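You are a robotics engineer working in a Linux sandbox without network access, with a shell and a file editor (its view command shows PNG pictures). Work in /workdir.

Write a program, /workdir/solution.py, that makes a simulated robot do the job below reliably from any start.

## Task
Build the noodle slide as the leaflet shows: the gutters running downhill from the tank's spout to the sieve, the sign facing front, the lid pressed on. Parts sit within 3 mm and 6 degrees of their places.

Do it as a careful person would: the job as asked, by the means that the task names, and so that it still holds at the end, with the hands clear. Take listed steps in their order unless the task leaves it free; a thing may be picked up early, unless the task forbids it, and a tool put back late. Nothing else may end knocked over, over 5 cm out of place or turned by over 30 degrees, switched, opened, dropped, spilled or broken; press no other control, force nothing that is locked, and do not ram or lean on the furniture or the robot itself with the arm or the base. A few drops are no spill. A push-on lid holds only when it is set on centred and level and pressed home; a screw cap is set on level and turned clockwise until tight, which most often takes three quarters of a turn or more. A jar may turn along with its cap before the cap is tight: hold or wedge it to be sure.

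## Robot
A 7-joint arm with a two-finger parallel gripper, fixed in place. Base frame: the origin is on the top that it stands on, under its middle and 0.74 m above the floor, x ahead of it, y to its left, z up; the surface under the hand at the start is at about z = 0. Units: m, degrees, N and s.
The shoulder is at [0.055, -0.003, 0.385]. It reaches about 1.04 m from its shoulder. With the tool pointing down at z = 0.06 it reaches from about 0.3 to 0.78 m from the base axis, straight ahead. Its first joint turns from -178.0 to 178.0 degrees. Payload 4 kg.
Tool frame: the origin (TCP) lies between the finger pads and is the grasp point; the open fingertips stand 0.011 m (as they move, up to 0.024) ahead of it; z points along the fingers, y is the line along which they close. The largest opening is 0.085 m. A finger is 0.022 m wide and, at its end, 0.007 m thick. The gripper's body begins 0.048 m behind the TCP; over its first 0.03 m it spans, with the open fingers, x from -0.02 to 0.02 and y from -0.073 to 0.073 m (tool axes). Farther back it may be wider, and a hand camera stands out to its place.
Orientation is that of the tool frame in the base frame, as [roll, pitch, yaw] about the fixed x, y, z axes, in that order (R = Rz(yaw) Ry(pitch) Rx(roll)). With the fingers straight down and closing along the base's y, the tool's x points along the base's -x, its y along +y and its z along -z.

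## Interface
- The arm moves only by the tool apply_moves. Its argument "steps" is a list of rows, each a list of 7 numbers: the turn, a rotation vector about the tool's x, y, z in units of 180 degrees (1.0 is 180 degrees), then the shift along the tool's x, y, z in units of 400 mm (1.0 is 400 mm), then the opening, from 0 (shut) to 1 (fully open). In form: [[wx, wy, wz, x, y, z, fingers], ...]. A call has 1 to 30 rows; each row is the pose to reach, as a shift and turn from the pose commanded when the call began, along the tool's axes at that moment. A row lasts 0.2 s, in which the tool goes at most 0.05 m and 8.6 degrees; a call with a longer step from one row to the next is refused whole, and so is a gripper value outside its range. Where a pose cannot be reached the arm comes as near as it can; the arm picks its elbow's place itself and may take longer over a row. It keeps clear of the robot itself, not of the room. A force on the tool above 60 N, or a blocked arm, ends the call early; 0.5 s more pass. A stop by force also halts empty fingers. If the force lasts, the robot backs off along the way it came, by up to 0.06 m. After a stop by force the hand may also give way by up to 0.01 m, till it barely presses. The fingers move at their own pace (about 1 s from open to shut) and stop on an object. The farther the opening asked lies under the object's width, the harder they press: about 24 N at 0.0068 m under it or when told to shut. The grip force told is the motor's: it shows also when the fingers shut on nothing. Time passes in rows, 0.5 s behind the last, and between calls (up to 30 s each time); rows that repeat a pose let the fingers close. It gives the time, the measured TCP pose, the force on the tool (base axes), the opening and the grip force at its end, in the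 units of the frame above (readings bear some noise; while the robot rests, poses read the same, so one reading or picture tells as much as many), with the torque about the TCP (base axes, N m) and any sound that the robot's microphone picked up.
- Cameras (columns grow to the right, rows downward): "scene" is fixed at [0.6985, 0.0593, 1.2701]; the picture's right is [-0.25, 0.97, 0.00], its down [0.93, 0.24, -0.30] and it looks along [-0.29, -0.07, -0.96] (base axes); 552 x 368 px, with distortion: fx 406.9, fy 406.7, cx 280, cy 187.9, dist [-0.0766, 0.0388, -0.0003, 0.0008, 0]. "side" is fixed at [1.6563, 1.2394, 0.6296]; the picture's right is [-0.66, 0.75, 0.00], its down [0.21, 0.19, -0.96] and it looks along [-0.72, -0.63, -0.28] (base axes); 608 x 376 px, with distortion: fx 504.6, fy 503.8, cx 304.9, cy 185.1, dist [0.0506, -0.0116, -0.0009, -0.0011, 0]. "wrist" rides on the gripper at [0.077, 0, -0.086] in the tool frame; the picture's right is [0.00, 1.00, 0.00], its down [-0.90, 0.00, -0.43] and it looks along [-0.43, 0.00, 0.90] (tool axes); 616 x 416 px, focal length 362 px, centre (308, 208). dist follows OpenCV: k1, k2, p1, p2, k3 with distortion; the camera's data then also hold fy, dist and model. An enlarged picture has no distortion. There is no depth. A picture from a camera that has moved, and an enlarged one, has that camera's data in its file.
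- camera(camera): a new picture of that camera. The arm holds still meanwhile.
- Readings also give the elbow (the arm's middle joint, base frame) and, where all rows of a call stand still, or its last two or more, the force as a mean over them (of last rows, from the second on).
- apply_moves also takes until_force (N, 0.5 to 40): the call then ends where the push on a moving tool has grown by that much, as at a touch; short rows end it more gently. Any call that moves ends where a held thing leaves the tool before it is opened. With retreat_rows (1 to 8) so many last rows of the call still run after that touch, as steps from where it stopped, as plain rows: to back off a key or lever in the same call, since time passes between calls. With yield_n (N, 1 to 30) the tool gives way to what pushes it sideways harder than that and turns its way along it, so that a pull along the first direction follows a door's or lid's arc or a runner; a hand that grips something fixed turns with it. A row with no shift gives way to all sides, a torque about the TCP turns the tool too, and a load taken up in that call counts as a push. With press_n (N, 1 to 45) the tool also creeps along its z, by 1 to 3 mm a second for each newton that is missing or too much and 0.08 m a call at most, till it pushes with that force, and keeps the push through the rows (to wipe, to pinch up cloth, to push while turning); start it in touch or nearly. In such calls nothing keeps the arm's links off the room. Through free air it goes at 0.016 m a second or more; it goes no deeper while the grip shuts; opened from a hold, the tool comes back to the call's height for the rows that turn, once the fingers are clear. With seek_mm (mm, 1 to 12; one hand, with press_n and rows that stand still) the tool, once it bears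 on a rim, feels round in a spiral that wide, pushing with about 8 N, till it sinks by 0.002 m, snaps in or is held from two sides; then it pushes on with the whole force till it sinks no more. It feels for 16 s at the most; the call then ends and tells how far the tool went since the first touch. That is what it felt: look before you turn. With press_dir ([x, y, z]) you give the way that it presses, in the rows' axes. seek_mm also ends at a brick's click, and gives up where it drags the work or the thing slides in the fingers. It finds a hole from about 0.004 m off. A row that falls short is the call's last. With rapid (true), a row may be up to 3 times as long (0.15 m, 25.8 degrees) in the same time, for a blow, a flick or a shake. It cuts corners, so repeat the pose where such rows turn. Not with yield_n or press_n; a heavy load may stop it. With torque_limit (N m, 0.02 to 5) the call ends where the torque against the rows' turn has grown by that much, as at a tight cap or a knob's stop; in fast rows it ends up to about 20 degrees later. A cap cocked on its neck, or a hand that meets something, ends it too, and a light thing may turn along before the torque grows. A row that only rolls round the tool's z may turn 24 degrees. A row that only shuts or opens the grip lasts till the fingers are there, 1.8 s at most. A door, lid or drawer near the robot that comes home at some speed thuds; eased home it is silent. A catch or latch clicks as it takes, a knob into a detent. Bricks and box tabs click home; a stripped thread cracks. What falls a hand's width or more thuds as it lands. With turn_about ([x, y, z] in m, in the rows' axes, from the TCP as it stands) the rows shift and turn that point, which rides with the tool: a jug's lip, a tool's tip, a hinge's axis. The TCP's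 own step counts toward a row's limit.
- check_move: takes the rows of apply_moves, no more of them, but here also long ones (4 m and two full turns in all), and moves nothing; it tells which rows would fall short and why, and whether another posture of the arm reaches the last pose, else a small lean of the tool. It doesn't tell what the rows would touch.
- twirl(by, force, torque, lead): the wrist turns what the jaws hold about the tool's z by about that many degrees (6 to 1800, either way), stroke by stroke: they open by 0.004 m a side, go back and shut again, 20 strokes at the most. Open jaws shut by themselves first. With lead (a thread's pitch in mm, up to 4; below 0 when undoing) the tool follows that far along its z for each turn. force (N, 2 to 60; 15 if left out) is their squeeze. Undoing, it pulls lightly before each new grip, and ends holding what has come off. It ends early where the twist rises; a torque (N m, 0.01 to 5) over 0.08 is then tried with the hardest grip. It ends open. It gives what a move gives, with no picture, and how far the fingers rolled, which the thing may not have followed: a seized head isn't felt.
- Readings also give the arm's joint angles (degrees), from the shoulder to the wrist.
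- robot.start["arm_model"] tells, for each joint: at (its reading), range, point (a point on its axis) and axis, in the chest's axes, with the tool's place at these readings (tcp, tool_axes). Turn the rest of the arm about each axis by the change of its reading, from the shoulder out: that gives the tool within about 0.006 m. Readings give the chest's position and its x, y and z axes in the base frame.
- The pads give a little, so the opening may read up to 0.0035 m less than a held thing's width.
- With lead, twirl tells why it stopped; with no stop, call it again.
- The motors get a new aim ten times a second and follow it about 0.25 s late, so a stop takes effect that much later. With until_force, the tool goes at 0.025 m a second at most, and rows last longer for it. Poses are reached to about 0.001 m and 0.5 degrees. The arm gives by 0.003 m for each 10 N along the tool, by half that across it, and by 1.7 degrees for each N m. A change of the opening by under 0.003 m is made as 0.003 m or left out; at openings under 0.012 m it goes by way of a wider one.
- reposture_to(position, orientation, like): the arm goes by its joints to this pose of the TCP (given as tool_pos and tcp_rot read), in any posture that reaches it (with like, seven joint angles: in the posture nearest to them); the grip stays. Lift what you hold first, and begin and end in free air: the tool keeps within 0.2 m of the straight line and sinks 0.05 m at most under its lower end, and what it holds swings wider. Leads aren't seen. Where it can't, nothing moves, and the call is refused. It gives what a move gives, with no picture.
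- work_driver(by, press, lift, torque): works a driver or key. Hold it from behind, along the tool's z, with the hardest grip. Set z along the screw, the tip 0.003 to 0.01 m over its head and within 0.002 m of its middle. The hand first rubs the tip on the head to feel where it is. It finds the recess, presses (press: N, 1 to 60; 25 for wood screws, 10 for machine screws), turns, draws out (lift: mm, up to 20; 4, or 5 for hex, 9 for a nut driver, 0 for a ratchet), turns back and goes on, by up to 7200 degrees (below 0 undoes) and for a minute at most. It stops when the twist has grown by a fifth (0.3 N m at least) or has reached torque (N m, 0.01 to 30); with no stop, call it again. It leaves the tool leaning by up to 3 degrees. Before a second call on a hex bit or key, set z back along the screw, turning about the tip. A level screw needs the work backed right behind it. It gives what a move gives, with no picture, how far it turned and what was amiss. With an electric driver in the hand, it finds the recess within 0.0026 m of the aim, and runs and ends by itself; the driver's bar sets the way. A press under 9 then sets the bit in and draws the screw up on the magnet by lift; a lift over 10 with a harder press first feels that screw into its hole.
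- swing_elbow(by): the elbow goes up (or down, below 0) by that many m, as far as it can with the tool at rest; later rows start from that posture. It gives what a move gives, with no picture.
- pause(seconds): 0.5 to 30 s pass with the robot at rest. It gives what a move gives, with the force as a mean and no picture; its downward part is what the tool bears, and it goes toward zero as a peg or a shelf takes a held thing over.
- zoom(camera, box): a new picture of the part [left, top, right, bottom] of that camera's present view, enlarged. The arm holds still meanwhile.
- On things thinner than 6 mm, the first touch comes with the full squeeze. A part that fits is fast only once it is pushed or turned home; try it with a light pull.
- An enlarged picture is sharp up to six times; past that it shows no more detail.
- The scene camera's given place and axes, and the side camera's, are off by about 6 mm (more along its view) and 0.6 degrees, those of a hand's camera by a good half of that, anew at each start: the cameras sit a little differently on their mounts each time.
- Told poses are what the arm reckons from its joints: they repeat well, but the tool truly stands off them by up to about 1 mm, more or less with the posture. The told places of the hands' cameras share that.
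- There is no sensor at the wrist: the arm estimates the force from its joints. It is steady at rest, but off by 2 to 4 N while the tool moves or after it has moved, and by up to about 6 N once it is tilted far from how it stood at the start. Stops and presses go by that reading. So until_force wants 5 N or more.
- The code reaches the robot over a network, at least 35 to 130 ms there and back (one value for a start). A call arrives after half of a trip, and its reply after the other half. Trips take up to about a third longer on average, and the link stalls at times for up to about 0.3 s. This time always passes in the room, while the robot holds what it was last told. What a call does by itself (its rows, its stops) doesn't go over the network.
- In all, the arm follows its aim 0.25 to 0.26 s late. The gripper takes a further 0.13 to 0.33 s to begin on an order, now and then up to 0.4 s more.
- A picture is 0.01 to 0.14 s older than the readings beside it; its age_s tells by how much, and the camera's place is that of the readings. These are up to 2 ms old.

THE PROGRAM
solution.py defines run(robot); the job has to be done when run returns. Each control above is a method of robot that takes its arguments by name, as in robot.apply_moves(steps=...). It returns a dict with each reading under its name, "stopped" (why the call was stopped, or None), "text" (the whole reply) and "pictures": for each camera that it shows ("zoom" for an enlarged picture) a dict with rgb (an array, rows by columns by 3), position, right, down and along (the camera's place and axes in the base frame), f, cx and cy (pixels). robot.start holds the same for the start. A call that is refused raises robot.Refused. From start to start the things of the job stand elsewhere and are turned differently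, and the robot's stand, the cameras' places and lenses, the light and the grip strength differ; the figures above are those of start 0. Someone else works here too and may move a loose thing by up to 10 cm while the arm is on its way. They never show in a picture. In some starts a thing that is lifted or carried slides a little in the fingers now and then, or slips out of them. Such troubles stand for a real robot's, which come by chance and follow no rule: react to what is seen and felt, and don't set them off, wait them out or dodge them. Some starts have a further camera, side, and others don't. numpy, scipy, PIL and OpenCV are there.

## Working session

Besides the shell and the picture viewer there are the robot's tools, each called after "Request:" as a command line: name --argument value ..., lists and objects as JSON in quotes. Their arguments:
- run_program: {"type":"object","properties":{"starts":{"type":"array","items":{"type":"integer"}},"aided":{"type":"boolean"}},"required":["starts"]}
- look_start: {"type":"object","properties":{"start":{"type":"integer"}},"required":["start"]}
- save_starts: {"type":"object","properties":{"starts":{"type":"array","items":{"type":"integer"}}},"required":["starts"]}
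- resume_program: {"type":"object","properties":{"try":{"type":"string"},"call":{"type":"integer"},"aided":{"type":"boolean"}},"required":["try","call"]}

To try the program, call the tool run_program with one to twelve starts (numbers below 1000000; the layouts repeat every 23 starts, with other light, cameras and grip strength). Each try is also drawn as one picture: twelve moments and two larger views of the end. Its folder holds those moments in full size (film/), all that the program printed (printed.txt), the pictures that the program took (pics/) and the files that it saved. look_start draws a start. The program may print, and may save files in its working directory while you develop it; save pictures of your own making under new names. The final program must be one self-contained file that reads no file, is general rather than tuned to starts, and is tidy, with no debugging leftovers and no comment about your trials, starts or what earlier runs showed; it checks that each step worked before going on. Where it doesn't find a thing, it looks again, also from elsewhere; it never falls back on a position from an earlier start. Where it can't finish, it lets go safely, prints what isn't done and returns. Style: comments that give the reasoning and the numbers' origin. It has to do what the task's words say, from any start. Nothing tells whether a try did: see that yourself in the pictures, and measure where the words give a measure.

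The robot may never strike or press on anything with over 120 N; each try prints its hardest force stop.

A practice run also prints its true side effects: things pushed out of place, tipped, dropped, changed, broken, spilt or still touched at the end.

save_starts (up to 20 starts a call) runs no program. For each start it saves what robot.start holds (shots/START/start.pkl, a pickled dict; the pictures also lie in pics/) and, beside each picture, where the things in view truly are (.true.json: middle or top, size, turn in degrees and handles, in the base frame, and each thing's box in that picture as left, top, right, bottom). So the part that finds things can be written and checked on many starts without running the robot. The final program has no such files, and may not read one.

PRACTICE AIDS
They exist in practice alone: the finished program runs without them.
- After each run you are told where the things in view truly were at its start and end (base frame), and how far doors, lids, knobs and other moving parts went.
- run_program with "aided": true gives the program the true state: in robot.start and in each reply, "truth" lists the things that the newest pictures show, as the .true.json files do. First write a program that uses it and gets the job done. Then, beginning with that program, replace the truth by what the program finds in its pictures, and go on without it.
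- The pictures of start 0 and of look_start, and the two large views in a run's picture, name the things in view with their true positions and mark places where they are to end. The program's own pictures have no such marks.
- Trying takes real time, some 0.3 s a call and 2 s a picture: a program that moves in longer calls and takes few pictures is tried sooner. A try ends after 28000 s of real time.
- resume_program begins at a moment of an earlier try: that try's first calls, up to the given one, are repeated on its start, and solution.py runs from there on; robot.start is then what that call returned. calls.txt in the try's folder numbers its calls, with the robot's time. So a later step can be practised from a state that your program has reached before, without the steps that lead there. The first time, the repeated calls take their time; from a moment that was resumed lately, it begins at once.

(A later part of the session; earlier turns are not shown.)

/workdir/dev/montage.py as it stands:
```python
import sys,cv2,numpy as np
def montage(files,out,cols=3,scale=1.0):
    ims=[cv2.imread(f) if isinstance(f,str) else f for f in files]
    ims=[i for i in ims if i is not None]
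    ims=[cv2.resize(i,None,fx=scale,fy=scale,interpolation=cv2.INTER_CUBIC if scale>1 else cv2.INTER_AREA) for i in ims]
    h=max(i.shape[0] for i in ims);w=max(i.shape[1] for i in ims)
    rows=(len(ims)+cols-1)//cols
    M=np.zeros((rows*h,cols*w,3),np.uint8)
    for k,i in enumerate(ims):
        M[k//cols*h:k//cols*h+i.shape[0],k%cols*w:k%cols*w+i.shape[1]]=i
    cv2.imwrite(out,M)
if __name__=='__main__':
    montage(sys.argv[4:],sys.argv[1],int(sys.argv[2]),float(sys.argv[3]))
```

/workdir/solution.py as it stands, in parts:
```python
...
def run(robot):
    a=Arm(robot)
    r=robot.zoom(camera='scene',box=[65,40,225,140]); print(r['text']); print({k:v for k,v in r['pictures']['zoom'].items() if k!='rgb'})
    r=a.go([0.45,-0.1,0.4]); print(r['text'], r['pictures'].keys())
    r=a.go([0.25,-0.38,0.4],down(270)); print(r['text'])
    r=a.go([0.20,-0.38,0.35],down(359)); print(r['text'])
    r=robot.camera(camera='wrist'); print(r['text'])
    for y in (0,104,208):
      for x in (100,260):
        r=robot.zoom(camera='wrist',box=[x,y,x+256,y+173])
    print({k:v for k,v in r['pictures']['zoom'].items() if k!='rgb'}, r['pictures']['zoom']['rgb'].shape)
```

```bash
cd /workdir; cat > dev/base.py <<'E'
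import numpy as np, cv2, pickle
from scipy.spatial.transform import Rotation as Rot
def rot_of(r): return Rot.from_euler('xyz', r, degrees=True).as_matrix()
def down(yaw, pitch=0):
    # pitch>0: camera looks more level
    return Rot.from_euler('xyz',[180,0,yaw],degrees=True).as_matrix()@Rot.from_euler('y',-pitch,degrees=True).as_matrix()
def wrap(a): return (a+180)%360-180
def azim(p): return np.degrees(np.arctan2(p[1],p[0]-0.06))
CAM=np.array([0.077,0,-0.086]); ALONG=np.array([-0.4316,0,0.9021])
class Arm:
    def __init__(s,robot):
        s.r=robot; s.sync(robot.start); s.g=1.0; s.n=0
    def sync(s,res):
        s.last=res; s.p=np.array(res['tool_pos']); s.R=rot_of(res['tcp_rot'])
    def go(s,p,R=None,g=None,step=0.045,ang=8,**kw):
        p=np.array(p,float); R=s.R if R is None else R; g=s.g if g is None else g
        while True:
            d=s.R.T@(p-s.p); w=Rot.from_matrix(s.R.T@R).as_rotvec()
            n=int(max(1,np.ceil(np.linalg.norm(d)/step),np.ceil(np.degrees(np.linalg.norm(w))/ang)))
            m=min(n,30)
            rows=[list(w*k/n/np.pi)+list(d*k/n/0.4)+[g] for k in range(1,m+1)]
            s.last=s.r.apply_moves(steps=[[float(x) for x in r] for r in rows],**kw)
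            s.p=s.p+s.R@d*m/n; s.R=s.R@Rot.from_rotvec(w*m/n).as_matrix(); s.g=g
            if s.last['stopped'] or 'out of reach' in s.last['text']:
                print('stopped',s.last['text']); s.sync(s.last); break
            if m==n: break
        return s.last
    def repost(s,p,R):
        az=azim(p); yaw=np.degrees(np.arctan2(R[0,1],-R[1,1]))
        like=[az,30,0,85,0,65,wrap(yaw-az)]
        r=s.r.reposture_to(position=[float(x) for x in p],orientation=[float(x) for x in Rot.from_matrix(R).as_euler('xyz',degrees=True)],like=[float(x) for x in like])
        s.sync(r); print('repost',p,r['tool_pos'],r['tcp_rot'],r['joint angles'],r['time']); return r
    def view(s,target,yaw,pitch,dist,safe=0.4):
        R=down(yaw,pitch); p=np.array(target)-R@ALONG*dist-R@CAM
        s.go([s.p[0],s.p[1],max(safe,s.p[2])])
        s.repost([p[0],p[1],max(safe,p[2])],R)
        s.go(p,R); print('view',target,s.last['tool_pos'],s.last['joint angles'])
    def shot(s,name,box=None):
        r=s.r.camera(camera='wrist') if box is None else s.r.zoom(camera='wrist',box=box)
        pickle.dump(r,open(name+'.pkl','wb')); return r
E
cat dev/base.py > solution.py; cat >> solution.py <<'E'
def run(robot):
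    a=Arm(robot)
    a.view([-0.04,-0.40,0.15],0,35,0.42)
    a.shot('leaf')
    for y in (30,140,250):
      for x in (110,240,370):
        a.shot(f'leaf_{x}_{y}',[x,y,x+160,y+125])
E
```

```text
(no output)
```

Request:
run_program --starts '[1]'

```text
start 1: the program ran to its end; ended at 8 s after 13 calls; force stops 0; side effects: none; picture: runs/004_start1/film.png
truly, at the start (base frame, m): slide board middle [0.361, -0.032, 0.016], turned 91.0 degrees; one ring bamboo pole middle [0.408, 0.557, 0.038], turned 135.0 degrees; two ring bamboo pole middle [0.027, 0.411, 0.058], turned -106.0 degrees; three ring bamboo pole middle [0.2, 0.33, 0.085], turned 90.0 degrees; four ring bamboo pole middle [0.14, 0.39, 0.105], turned 90.0 degrees; five ring bamboo pole middle [0.14, 0.27, 0.125], turned 90.0 degrees; six ring bamboo pole middle [0.14, 0.33, 0.145], turned 90.0 degrees; bamboo gutter middle [0.496, -0.366, 0.024], turned -109.0 degrees; bamboo gutter middle [0.407, -0.398, 0.024], turned 89.0 degrees; bamboo gutter middle [0.32, -0.393, 0.024], turned 80.0 degrees; bamboo gutter middle [0.24, -0.433, 0.024], turned 90.0 degrees; bamboo gutter middle [0.148, -0.414, 0.024], turned -110.0 degrees; wooden tub middle [0.266, 0.56, 0.018], turned 85.0 degrees; noodle sieve middle [0.325, 0.408, 0.018], turned 62.0 degrees; dipping cup middle [0.151, 0.155, 0.024], turned -163.0 degrees; dipping cup middle [0.514, 0.309, 0.024], turned -145.0 degrees
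truly, at the end (base frame, m): slide board middle [0.361, -0.032, 0.016], turned 91.0 degrees; one ring bamboo pole middle [0.408, 0.557, 0.038], turned 135.0 degrees; two ring bamboo pole middle [0.027, 0.411, 0.058], turned -106.0 degrees; three ring bamboo pole middle [0.2, 0.33, 0.085], turned 90.0 degrees; four ring bamboo pole middle [0.14, 0.39, 0.105], turned 90.0 degrees; five ring bamboo pole middle [0.14, 0.27, 0.125], turned 90.0 degrees; six ring bamboo pole middle [0.14, 0.33, 0.145], turned 90.0 degrees; bamboo gutter middle [0.496, -0.366, 0.024], turned -109.0 degrees; bamboo gutter middle [0.407, -0.398, 0.024], turned 89.0 degrees; bamboo gutter middle [0.32, -0.393, 0.024], turned 80.0 degrees; bamboo gutter middle [0.24, -0.433, 0.024], turned 90.0 degrees; bamboo gutter middle [0.148, -0.414, 0.024], turned -110.0 degrees; wooden tub middle [0.266, 0.56, 0.018], turned 85.0 degrees; noodle sieve middle [0.325, 0.408, 0.018], turned 62.0 degrees; dipping cup middle [0.151, 0.155, 0.024], turned -163.0 degrees; dipping cup middle [0.514, 0.309, 0.024], turned -145.0 degrees
repost [np.float64(0.21340483579346886), np.float64(-0.4), 0.4] [0.2136, -0.4003, 0.4011] [179.9, 34.8, 0.0] [-42.3, 31.2, 14.2, 75.9, 21.0, 94.1, 53.4] 6.2
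view [-0.04, -0.4, 0.15] [0.2129, -0.3997, 0.3285] [-42.3, 35.4, 13.8, 83.1, 20.3, 84.3, 49.1]
```

```bash
cd /workdir; ls runs/004_start1 runs/004_start1/pics | head -50; python3 - <<'E'
import cv2,glob,sys
sys.path.insert(0,'dev')
from montage import montage
f=sorted(glob.glob('runs/004_start1/pics/*zoom.png'))
ims=[cv2.rotate(cv2.imread(x),cv2.ROTATE_180) for x in f[::-1]]
montage(ims,'view/a.png',3,1)
E
```

```text
runs/004_start1:
calls.txt
film
film.png
leaf.pkl
leaf_110_140.pkl
leaf_110_250.pkl
leaf_110_30.pkl
leaf_240_140.pkl
leaf_240_250.pkl
leaf_240_30.pkl
leaf_370_140.pkl
leaf_370_250.pkl
leaf_370_30.pkl
pics
printed.txt
solution.py

runs/004_start1/pics:
000_scene.json
000_scene.png
000_side.json
000_side.png
000_wrist.json
000_wrist.png
005_wrist.json
005_wrist.png
006_zoom.json
006_zoom.png
007_zoom.json
007_zoom.png
008_zoom.json
008_zoom.png
009_zoom.json
009_zoom.png
010_zoom.json
010_zoom.png
011_zoom.json
011_zoom.png
012_zoom.json
012_zoom.png
013_zoom.json
013_zoom.png
014_zoom.json
014_zoom.png
```

View /workdir/view/a.png

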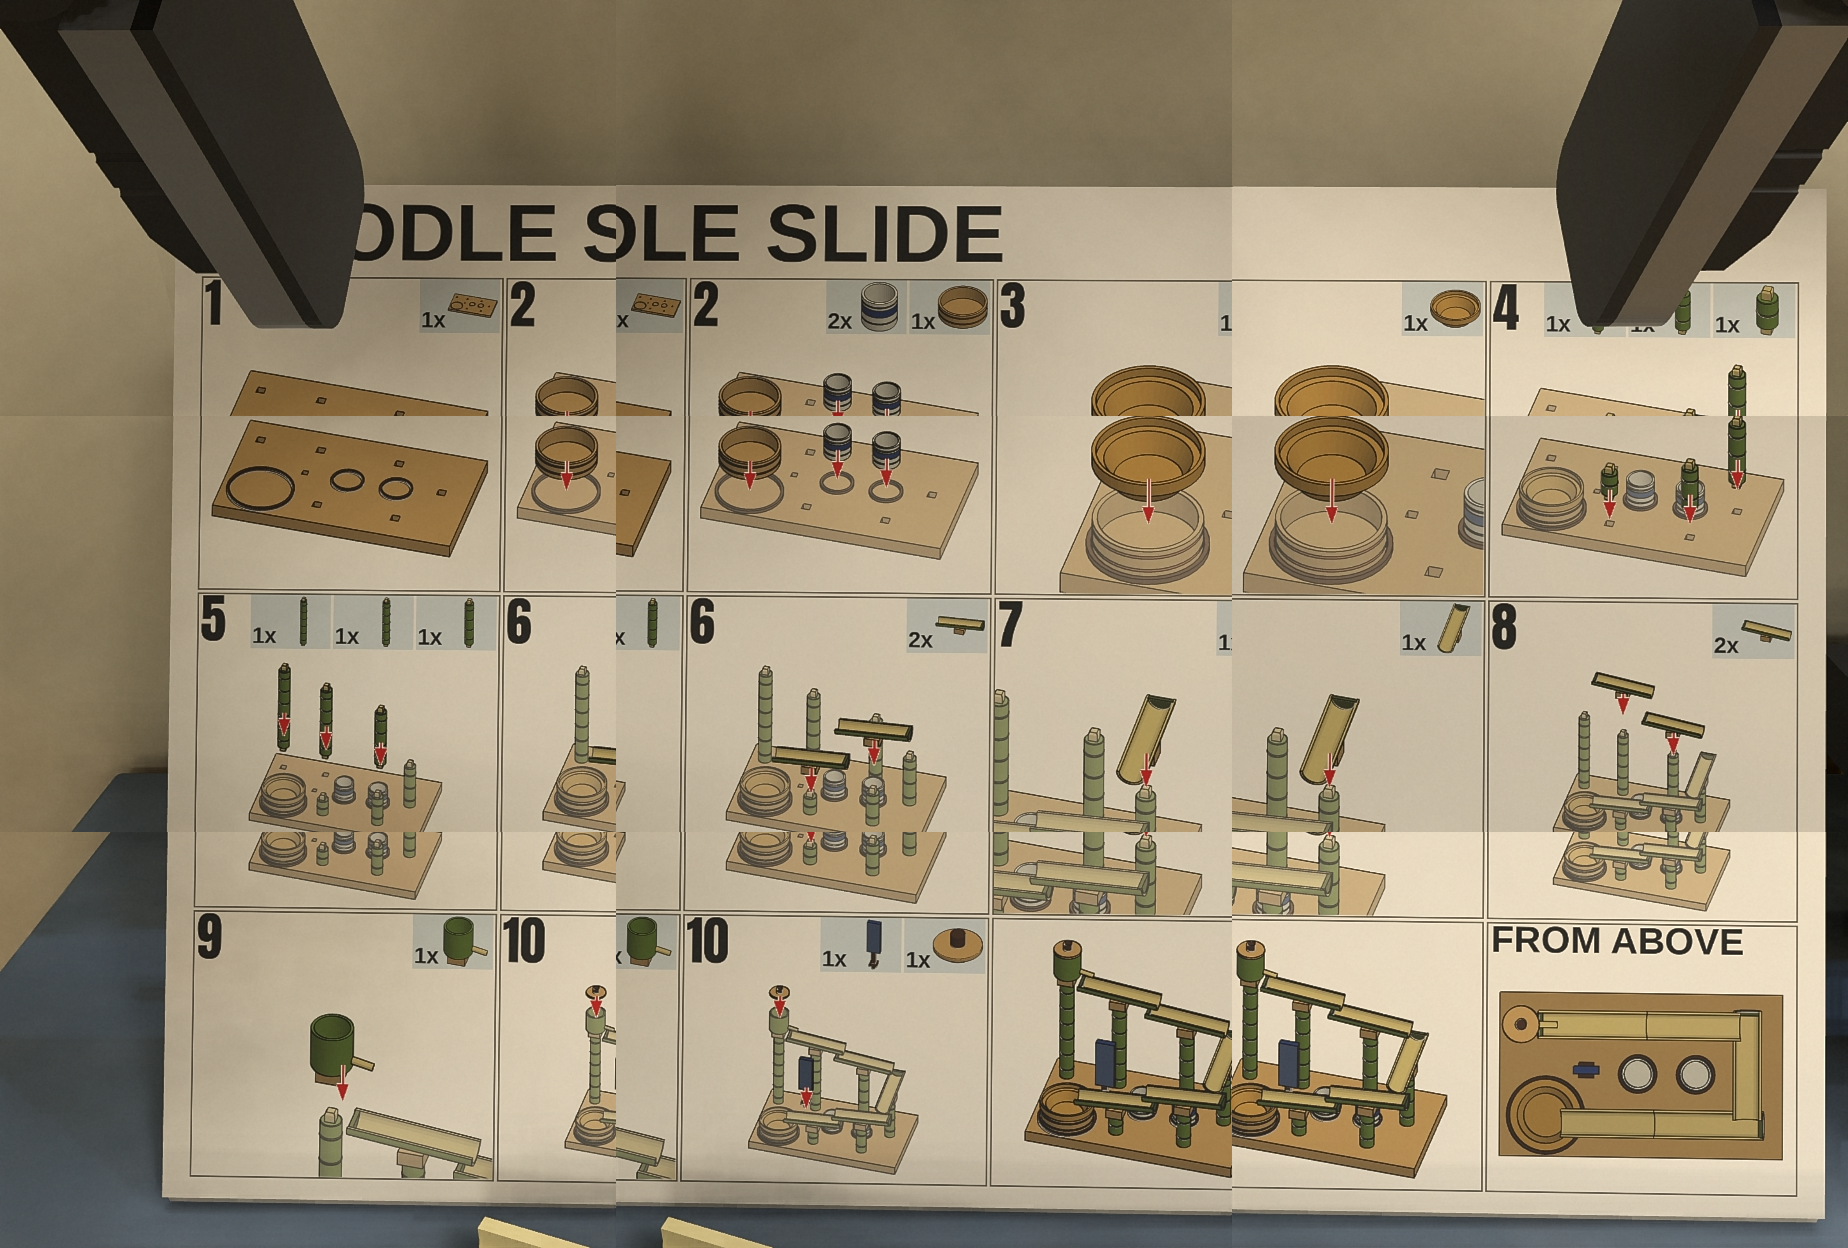

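```bash
cd /workdir; cat dev/base.py > solution.py; cat >> solution.py <<'E'
def run(robot):
    a=Arm(robot)
    a.view([-0.02,-0.33,0.06],0,35,0.30)
    a.shot('leaf')
    a.shot('leaf1',[240,140,400,270])
    a.shot('leaf2',[120,140,280,270])
    a.view([0.496,-0.366,0.024],-19,40,0.25)
    a.shot('g1',[158,108,458,308])
    a.view([0.496,-0.366,0.024],-109,40,0.22)
    a.shot('g2',[208,138,408,278])
    a.view([0.496,-0.366,0.024],-19,-25,0.22)
    a.shot('g3',[138,108,478,308])
    a.view([0.40,-0.62,0.03],-19,40,0.25)
    a.shot('t1',[158,108,458,308])
    a.view([0.408,0.557,0.03],60,40,0.25)
    a.shot('p1',[208,138,408,278])
    a.view([0.46,0.42,0.01],30,40,0.25)
    a.shot('l1',[208,138,408,278])
    a.view([0.06,0.52,0.01],90,20,0.3)
    a.shot('s1',[128,88,488,328])
    a.view([0.16,0.36,0.1],0,30,0.4,safe=0.45)
    a.shot('r1',[128,88,488,328])
    a.view([0.30,0.48,0.02],30,10,0.35,safe=0.45)
    a.shot('sv',[128,88,488,328])
    a.view([0.36,-0.03,0.02],0,-25,0.45,safe=0.45)
    a.shot('b',[98,68,518,348])
E
```

```text
(no output)
```

Request:
run_program --starts '[1]'

```text
start 1: the program crashed; ended at 10 s after 8 calls; force stops 0; side effects: none; picture: runs/005_start1/film.png
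truly, at the start (base frame, m): slide board middle [0.361, -0.032, 0.016], turned 91.0 degrees; one ring bamboo pole middle [0.408, 0.557, 0.038], turned 135.0 degrees; two ring bamboo pole middle [0.027, 0.411, 0.058], turned -106.0 degrees; three ring bamboo pole middle [0.2, 0.33, 0.085], turned 90.0 degrees; four ring bamboo pole middle [0.14, 0.39, 0.105], turned 90.0 degrees; five ring bamboo pole middle [0.14, 0.27, 0.125], turned 90.0 degrees; six ring bamboo pole middle [0.14, 0.33, 0.145], turned 90.0 degrees; bamboo gutter middle [0.496, -0.366, 0.024], turned -109.0 degrees; bamboo gutter middle [0.407, -0.398, 0.024], turned 89.0 degrees; bamboo gutter middle [0.32, -0.393, 0.024], turned 80.0 degrees; bamboo gutter middle [0.24, -0.433, 0.024], turned 90.0 degrees; bamboo gutter middle [0.148, -0.414, 0.024], turned -110.0 degrees; wooden tub middle [0.266, 0.56, 0.018], turned 85.0 degrees; noodle sieve middle [0.325, 0.408, 0.018], turned 62.0 degrees; dipping cup middle [0.151, 0.155, 0.024], turned -163.0 degrees; dipping cup middle [0.514, 0.309, 0.024], turned -145.0 degrees
truly, at the end (base frame, m): slide board middle [0.361, -0.032, 0.016], turned 91.0 degrees; one ring bamboo pole middle [0.408, 0.557, 0.038], turned 135.0 degrees; two ring bamboo pole middle [0.027, 0.411, 0.058], turned -106.0 degrees; three ring bamboo pole middle [0.2, 0.33, 0.085], turned 90.0 degrees; four ring bamboo pole middle [0.14, 0.39, 0.105], turned 90.0 degrees; five ring bamboo pole middle [0.14, 0.27, 0.125], turned 90.0 degrees; six ring bamboo pole middle [0.14, 0.33, 0.145], turned 90.0 degrees; bamboo gutter middle [0.496, -0.366, 0.024], turned -109.0 degrees; bamboo gutter middle [0.407, -0.398, 0.024], turned 89.0 degrees; bamboo gutter middle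 [0.32, -0.393, 0.024], turned 80.0 degrees; bamboo gutter middle [0.24, -0.433, 0.024], turned 90.0 degrees; bamboo gutter middle [0.148, -0.414, 0.024], turned -110.0 degrees; wooden tub middle [0.266, 0.56, 0.018], turned 85.0 degrees; noodle sieve middle [0.325, 0.408, 0.018], turned 62.0 degrees; dipping cup middle [0.151, 0.155, 0.024], turned -163.0 degrees; dipping cup middle [0.514, 0.309, 0.024], turned -145.0 degrees
repost [np.float64(0.12888851672777993), np.float64(-0.33), 0.4] [0.129, -0.33, 0.4002] [179.8, 34.8, -0.2] [-49.8, 17.2, 4.8, 97.6, 26.4, 87.1, 48.0] 6.5
view [-0.02, -0.33, 0.06] [0.1281, -0.3288, 0.1806] [-49.5, 39.0, 5.5, 113.3, 30.6, 54.1, 30.4]
Traceback (most recent call last):
  File "solution.py", line 47, in run
    a.view([0.496,-0.366,0.024],-19,40,0.25)
    ~~~~~~^^^^^^^^^^^^^^^^^^^^^^^^^^^^^^^^^^
  File "solution.py", line 36, in view
    s.repost([p[0],p[1],max(safe,p[2])],R)
    ~~~~~~~~^^^^^^^^^^^^^^^^^^^^^^^^^^^^^^
  File "solution.py", line 31, in repost
    r=s.r.reposture_to(position=[float(x) for x in p],orientation=[float(x) for x in Rot.from_matrix(R).as_euler('xyz',degrees=True)],like=[float(x) for x in like])
Refused: it found no way there; nothing moved
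```

```bash
cd /workdir; cat dev/base.py > solution.py; cat >> solution.py <<'E'
def run(robot):
    a=Arm(robot)
    def v(name,t,yaw,pitch,dist,box,safe=0.4):
        try:
            a.view(t,yaw,pitch,dist,safe); a.shot(name,box)
        except robot.Refused as e: print(name,e)
    v('g1',[0.148,-0.414,0.024],-20,30,0.25,[158,108,458,308])
    v('g2',[0.496,-0.366,0.024],161,40,0.25,[158,108,458,308])
    v('g3',[0.496,-0.366,0.024],71,40,0.22,[208,138,408,278])
    v('g4',[0.496,-0.366,0.024],-19,-25,0.22,[138,108,478,308])
    v('t1',[0.40,-0.62,0.03],170,40,0.25,[158,108,458,308])
    v('p1',[0.408,0.557,0.03],-60,40,0.25,[208,138,408,278])
    v('l1',[0.46,0.42,0.01],-70,40,0.25,[208,138,408,278])
    v('s1',[0.06,0.52,0.01],90,0,0.3,[128,88,488,328])
    v('r1',[0.16,0.36,0.1],0,30,0.4,[128,88,488,328],safe=0.45)
    v('sv',[0.30,0.48,0.02],0,0,0.35,[128,88,488,328],safe=0.45)
    v('b',[0.36,-0.03,0.02],0,-25,0.45,[98,68,518,348],safe=0.45)
E
```

```text
(no output)
```

Request:
run_program --starts '[1]'

```text
start 1: the program ran to its end; ended at 106 s after 44 calls; force stops 0; side effects: none; picture: runs/006_start1/film.png
truly, at the start (base frame, m): slide board middle [0.361, -0.032, 0.016], turned 91.0 degrees; one ring bamboo pole middle [0.408, 0.557, 0.038], turned 135.0 degrees; two ring bamboo pole middle [0.027, 0.411, 0.058], turned -106.0 degrees; three ring bamboo pole middle [0.2, 0.33, 0.085], turned 90.0 degrees; four ring bamboo pole middle [0.14, 0.39, 0.105], turned 90.0 degrees; five ring bamboo pole middle [0.14, 0.27, 0.125], turned 90.0 degrees; six ring bamboo pole middle [0.14, 0.33, 0.145], turned 90.0 degrees; bamboo gutter middle [0.496, -0.366, 0.024], turned -109.0 degrees; bamboo gutter middle [0.407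, -0.398, 0.024], turned 89.0 degrees; bamboo gutter middle [0.32, -0.393, 0.024], turned 80.0 degrees; bamboo gutter middle [0.24, -0.433, 0.024], turned 90.0 degrees; bamboo gutter middle [0.148, -0.414, 0.024], turned -110.0 degrees; wooden tub middle [0.266, 0.56, 0.018], turned 85.0 degrees; noodle sieve middle [0.325, 0.408, 0.018], turned 62.0 degrees; dipping cup middle [0.151, 0.155, 0.024], turned -163.0 degrees; dipping cup middle [0.514, 0.309, 0.024], turned -145.0 degrees
truly, at the end (base frame, m): slide board middle [0.361, -0.032, 0.016], turned 91.0 degrees; one ring bamboo pole middle [0.408, 0.557, 0.038], turned 135.0 degrees; two ring bamboo pole middle [0.027, 0.411, 0.058], turned -106.0 degrees; three ring bamboo pole middle [0.2, 0.33, 0.085], turned 90.0 degrees; four ring bamboo pole middle [0.14, 0.39, 0.105], turned 90.0 degrees; five ring bamboo pole middle [0.14, 0.27, 0.125], turned 90.0 degrees; six ring bamboo pole middle [0.14, 0.33, 0.145], turned 90.0 degrees; bamboo gutter middle [0.496, -0.366, 0.024], turned -109.0 degrees; bamboo gutter middle [0.407, -0.398, 0.024], turned 89.0 degrees; bamboo gutter middle [0.32, -0.393, 0.024], turned 80.0 degrees; bamboo gutter middle [0.24, -0.433, 0.024], turned 90.0 degrees; bamboo gutter middle [0.148, -0.414, 0.024], turned -110.0 degrees; wooden tub middle [0.266, 0.56, 0.018], turned 85.0 degrees; noodle sieve middle [0.325, 0.408, 0.018], turned 62.0 degrees; dipping cup middle [0.151, 0.155, 0.024], turned -163.0 degrees; dipping cup middle [0.514, 0.309, 0.024], turned -145.0 degrees
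66, 0.024] [0.3881, -0.3282, 0.111] [-103.3, 74.1, -61.7, 133.2, -34.5, -39.4, -80.1]
repost [np.float64(0.5240122779480805), np.float64(-0.2846464376747062), 0.4] [0.524, -0.2842, 0.3995] [179.8, 40.2, 70.9] [-1.7, 34.5, 15.4, 73.9, 32.2, 77.8, 77.3] 34.2
view [0.496, -0.366, 0.024] [0.5234, -0.2833, 0.0987] [-0.1, 60.5, 17.6, 87.1, 34.5, 46.4, 53.9]
repost [np.float64(0.46644454773338206), np.float64(-0.3558232416613388), 0.4] [0.466, -0.3554, 0.3992] [-179.9, -25.1, -19.1] [-47.3, 17.3, 1.1, 92.5, -16.4, 49.1, 37.7] 42.6
view [0.496, -0.366, 0.024] [0.466, -0.3564, 0.1346] [-58.6, 43.5, -15.0, 111.1, -26.4, 5.0, 56.5]
repost [np.float64(0.28836641347878567), np.float64(-0.6003159867430571), 0.4] [0.2888, -0.6007, 0.3997] [-180.0, 39.9, 170.0] [-92.2, 39.2, -10.9, 65.3, -34.1, 67.9, -94.7] 55.2
view [0.4, -0.62, 0.03] [0.2886, -0.5999, 0.1178] [-96.1, 61.7, -17.4, 79.6, -40.3, 38.5, -69.4]
repost [np.float64(0.46467785726694544), np.float64(0.4588310715495137), 0.4] [0.4642, 0.4582, 0.3999] [179.8, 40.2, -60.2] [22.8, 41.4, -13.9, 61.9, -31.9, 77.3, -86.2] 67.3
view [0.408, 0.557, 0.03] [0.4671, 0.4586, 0.1177] [21.1, 62.9, -15.8, 75.7, -35.6, 49.2, -63.2]
repost [np.float64(0.49876993773166495), np.float64(0.3134804715285888), 0.4] [0.4986, 0.3129, 0.4005] [-179.8, 40.2, -69.9] [1.7, 34.1, -21.0, 76.4, -29.9, 73.9, -80.2] 73.2
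view [0.46, 0.42, 0.01] [0.4987, 0.3125, 0.0962] [0.9, 61.7, -22.0, 89.4, -31.8, 41.1, -56.6]
repost [np.float64(0.059999999999999984), np.float64(0.5724800000000001), 0.4] [0.0593, 0.5724, 0.3998] [-180.0, 0.1, 89.8] [99.0, 38.4, 20.7, 53.9, -12.7, 89.7, 7.4] 82.8
view [0.06, 0.52, 0.01] [0.0609, 0.5734, 0.1957] [99.3, 47.4, 18.0, 75.9, -15.4, 59.0, 11.3]
repost [np.float64(0.38024666961794373), np.float64(0.36), 0.45] [0.381, 0.3599, 0.4499] [-179.8, 29.9, -0.1] [26.2, 45.1, -31.5, 43.3, -2.2, 114.8, -54.0] 90.3
view [0.16, 0.36, 0.1] [0.3797, 0.3589, 0.291] [23.8, 49.7, -29.0, 64.8, 0.0, 90.8, -47.7]
repost [np.float64(0.37405999999999995), np.float64(0.48000000000000004), 0.45] [0.3741, 0.4799, 0.4498] [179.9, 0.2, -0.1] [60.7, 38.7, 11.0, 43.0, -7.0, 98.9, -53.2] 95.8
view [0.3, 0.48, 0.02] [0.3746, 0.4801, 0.2498] [61.5, 43.2, 9.3, 71.9, -7.0, 65.3, -51.8]
repost [np.float64(0.331022799043808), np.float64(-0.029999999999999957), 0.45] [0.3315, -0.03, 0.4499] [-180.0, -25.1, 0.0] [-13.2, -23.6, -0.3, 120.9, -6.6, 58.3, 15.1] 104.9
view [0.36, -0.03, 0.02] [0.3301, -0.0294, 0.3595] [-11.9, -19.2, 0.5, 136.1, -8.2, 38.8, 17.7]
```

```bash
cd /workdir; cat > dev/show.py <<'E'
import sys,pickle,cv2
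sys.path.insert(0,'/workdir/dev')
from montage import montage
# show.py out cols scale rot run names...
out,cols,scale,rot,run=sys.argv[1:6]
ims=[]
for n in sys.argv[6:]:
    try: r=pickle.load(open(f'{run}/{n}.pkl','rb'))
    except Exception as e: print(e); continue
    p=list(r['pictures'].values())[0] if 'pictures' in r else r
    im=p['rgb'][:,:,::-1].copy()
    if rot=='1': im=cv2.rotate(im,cv2.ROTATE_180)
    cv2.putText(im,n,(5,18),0,0.6,(0,255,255),1)
    ims.append(im)
montage(ims,out,int(cols),float(scale))
E
python3 dev/show.py view/a.png 2 1.4 1 runs/005_start1 leaf1 leaf2; python3 dev/show.py view/b.png 3 1 1 runs/006_start1 g1 g2 g3 g4 t1 p1 l1 s1 r1 sv b
```

```text
(no output)
```

View /workdir/view/a.png

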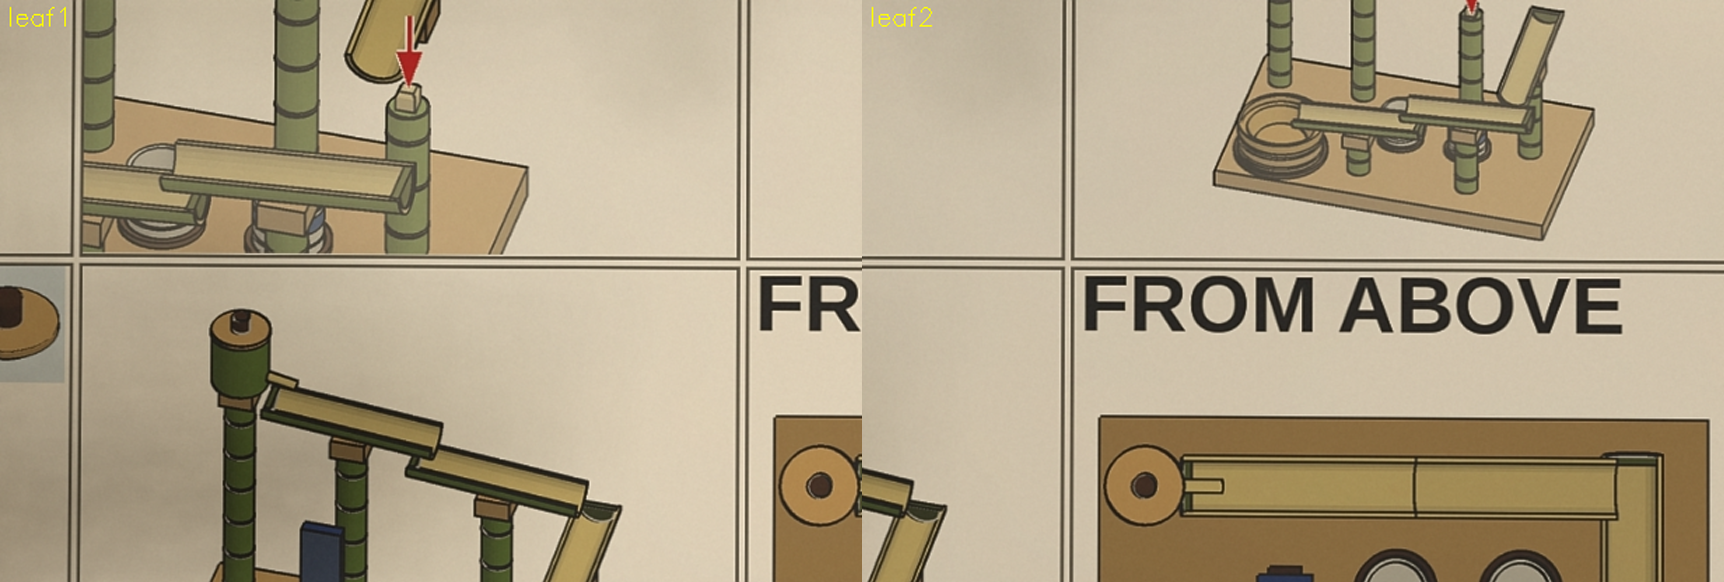

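View /workdir/view/b.png

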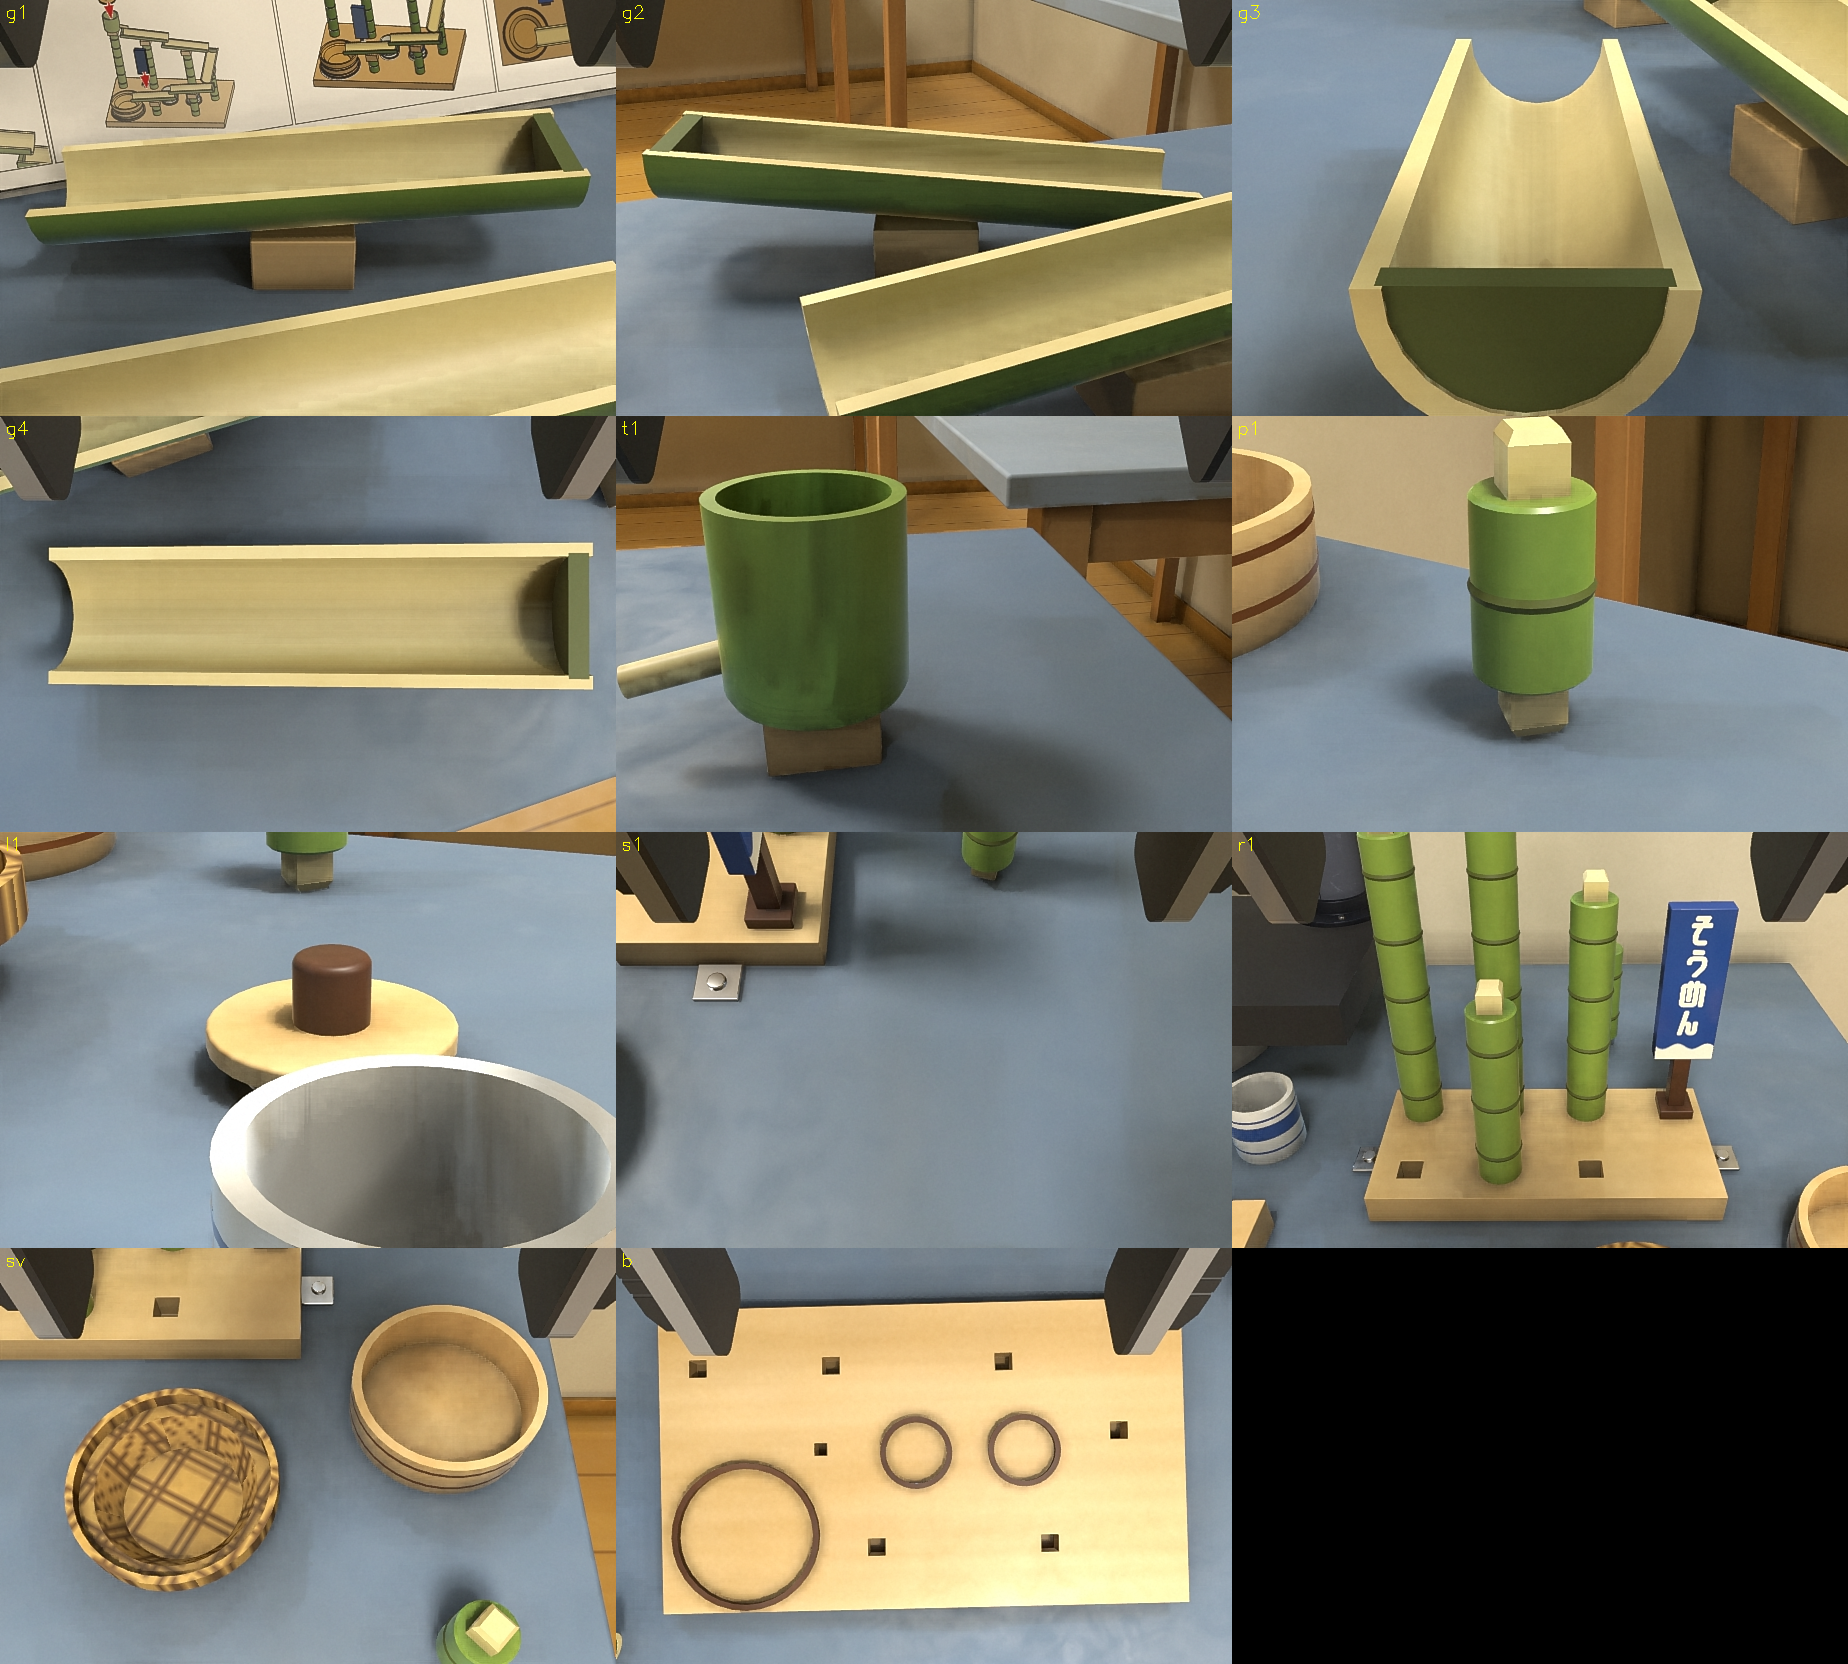

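```bash
cd /workdir; python3 - <<'E'
import json,glob,numpy as np
for s in range(12):
    names={}
    for c in ['scene','wrist','side']:
        try: t=json.load(open(f'/workdir/shots/{s}/pics/000_{c}.true.json'))
        except: continue
        for th in t['things']: names[(th['name'],tuple(th['centre']))]=th
    print(s,'; '.join(f"{th['name'].split()[0] if 'pole' in th['name'] else th['name'].split()[-1]} {th['centre'][0]:.2f},{th['centre'][1]:.2f},{th['yaw']:.0f}" for th in names.values()))
E
cat dev/base.py > solution.py; cat >> solution.py <<'E'
def run(robot):
    a=Arm(robot)
    def v(name,t,yaw,pitch,dist,box=None,safe=0.42):
        try:
            R=down(yaw,pitch); p=np.array(t)-R@ALONG*dist-R@CAM
            if a.p[2]<safe-0.02: a.go([a.p[0],a.p[1],safe])
            a.repost([p[0],p[1],max(safe,p[2])],R)
            if p[2]<safe: a.go(p,R)
            robot.pause(seconds=0.5)
            a.shot(name,box)
        except robot.Refused as e: print(name,e)
    v('right',[0.34,-0.42,0],-70,-25,0.62)
    pickle.dump(robot.camera(camera='scene'),open('sceneR.pkl','wb'))
    v('mid',[0.36,0,0],0,-25,0.62)
    v('left',[0.30,0.38,0],60,-25,0.62)
    v('left2',[0.10,0.42,0],70,-15,0.60)
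    v('c1',[0.33,-0.03,0.03],85,0,0.42,safe=0.3)
    v('c2',[0.33,-0.03,0.03],0,10,0.40,safe=0.3)
    v('c3',[0.33,-0.03,0.03],-95,0,0.42,safe=0.3)
    v('c4',[0.36,-0.03,0.03],-30,-20,0.36,safe=0.27)
E
```

```text
0 board 0.31,-0.07,85; one 0.20,0.50,119; two -0.02,0.46,28; three 0.20,0.33,90; four 0.14,0.39,90; five 0.14,0.27,90; six 0.14,0.33,90; gutter 0.55,-0.50,-102; gutter 0.42,-0.45,86; gutter 0.34,-0.43,90; gutter 0.26,-0.41,76; gutter 0.16,-0.41,91; tub 0.32,0.25,75; sieve 0.31,0.44,-7; cup 0.51,0.14,45; cup 0.52,0.27,122
1 board 0.36,-0.03,91; one 0.41,0.56,135; two 0.03,0.41,-106; three 0.20,0.33,90; four 0.14,0.39,90; five 0.14,0.27,90; six 0.14,0.33,90; gutter 0.50,-0.37,-109; gutter 0.41,-0.40,89; gutter 0.32,-0.39,80; gutter 0.24,-0.43,90; gutter 0.15,-0.41,-110; tub 0.27,0.56,85; sieve 0.33,0.41,62; cup 0.15,0.15,-163; cup 0.51,0.31,-145
2 board 0.30,-0.04,81; one -0.00,0.44,-50; two 0.50,0.35,176; three 0.20,0.33,90; four 0.14,0.39,90; five 0.14,0.27,90; six 0.14,0.33,90; gutter 0.53,-0.39,87; gutter 0.42,-0.40,84; gutter 0.34,-0.43,90; gutter 0.26,-0.38,89; gutter 0.15,-0.39,90; tub 0.30,0.30,100; sieve 0.33,0.46,101; cup 0.52,-0.06,-86; cup 0.49,0.24,147
3 board 0.36,-0.06,-96; one 0.23,0.59,-88; two 0.03,0.41,174; three 0.20,0.33,90; four 0.14,0.39,90; five 0.14,0.27,90; six 0.14,0.33,90; gutter 0.49,-0.42,105; gutter 0.39,-0.40,93; gutter 0.31,-0.43,94; gutter 0.23,-0.41,95; gutter 0.14,-0.39,90; tub 0.33,0.29,26; sieve 0.29,0.47,101; cup 0.45,0.34,137; cup 0.40,0.46,-7
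4 board 0.33,-0.05,101; one 0.03,0.55,162; two 0.35,0.54,-40; three 0.20,0.33,90; four 0.14,0.39,90; five 0.14,0.27,90; six 0.14,0.33,90; gutter 0.49,-0.48,-83; gutter 0.40,-0.42,83; gutter 0.31,-0.39,93; gutter 0.24,-0.40,88; gutter 0.17,-0.42,-95; tub 0.41,0.27,93; sieve 0.34,0.41,112; cup 0.53,0.24,58; cup 0.24,0.54,28
5 board 0.32,-0.03,-93; one 0.13,0.54,-56; two 0.26,0.36,97; three 0.20,0.33,90; four 0.14,0.39,90; five 0.14,0.27,90; six 0.14,0.33,90; gutter 0.47,-0.41,90; gutter 0.40,-0.40,82; gutter 0.32,-0.35,91; gutter 0.25,-0.45,81; gutter 0.16,-0.41,89; tub 0.38,0.30,-44; sieve 0.30,0.49,-163; cup 0.45,0.54,-105; cup 0.52,0.35,32
6 board 0.31,-0.05,90; one 0.47,0.26,-12; two 0.06,0.56,27; three 0.20,0.33,90; four 0.14,0.39,90; five 0.14,0.27,90; six 0.14,0.33,90; gutter 0.48,-0.45,-83; gutter 0.41,-0.45,91; gutter 0.32,-0.41,93; gutter 0.23,-0.38,91; gutter 0.16,-0.49,94; tub 0.35,0.28,95; sieve 0.38,0.47,76; cup 0.47,0.33,130; cup 0.53,0.04,-82
7 board 0.32,-0.04,-79; one 0.08,0.38,7; two 0.23,0.57,141; three 0.20,0.33,90; four 0.14,0.39,90; five 0.14,0.27,90; six 0.14,0.33,90; gutter 0.53,-0.40,-99; gutter 0.42,-0.49,-69; gutter 0.31,-0.40,95; gutter 0.24,-0.41,93; gutter 0.15,-0.41,88; tub 0.33,0.29,63; sieve 0.31,0.45,-2; cup 0.52,0.31,-174; cup 0.54,0.11,-178
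8 board 0.29,-0.05,88; one 0.13,0.54,-50; two 0.29,0.56,-69; three 0.20,0.33,90; four 0.14,0.39,90; five 0.14,0.27,90; six 0.14,0.33,90; gutter 0.50,-0.40,120; gutter 0.40,-0.39,-87; gutter 0.32,-0.40,91; gutter 0.23,-0.38,88; gutter 0.17,-0.45,89; tub 0.43,0.27,107; sieve 0.32,0.44,90; cup 0.49,0.13,-9; cup 0.51,0.03,-168
9 board 0.35,-0.06,95; one 0.27,0.59,-97; two 0.50,0.32,-69; three 0.20,0.33,90; four 0.14,0.39,90; five 0.14,0.27,90; six 0.14,0.33,90; gutter 0.48,-0.49,-93; gutter 0.39,-0.41,90; gutter 0.32,-0.40,90; gutter 0.24,-0.41,93; gutter 0.14,-0.50,-76; tub 0.29,0.28,85; sieve 0.36,0.43,-102; cup 0.44,0.31,-179; cup 0.49,0.22,167
10 board 0.33,-0.06,91; one 0.03,0.48,105; two 0.07,0.33,-29; three 0.20,0.33,90; four 0.14,0.39,90; five 0.14,0.27,90; six 0.14,0.33,90; gutter 0.53,-0.49,-92; gutter 0.52,-0.28,87; gutter 0.32,-0.38,91; gutter 0.23,-0.42,93; gutter 0.16,-0.40,88; tub 0.31,0.27,110; sieve 0.33,0.46,51; cup 0.53,0.10,-132; cup 0.54,0.26,45
11 board 0.29,-0.04,94; one 0.07,0.50,133; two 0.47,0.29,-17; three 0.20,0.33,90; four 0.14,0.39,90; five 0.14,0.27,90; six 0.14,0.33,90; gutter 0.53,-0.41,-91; gutter 0.41,-0.43,77; gutter 0.32,-0.40,95; gutter 0.25,-0.40,90; gutter 0.19,-0.40,93; tub 0.29,0.27,91; sieve 0.33,0.43,-147; cup 0.51,0.18,39; cup 0.53,-0.01,90
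```

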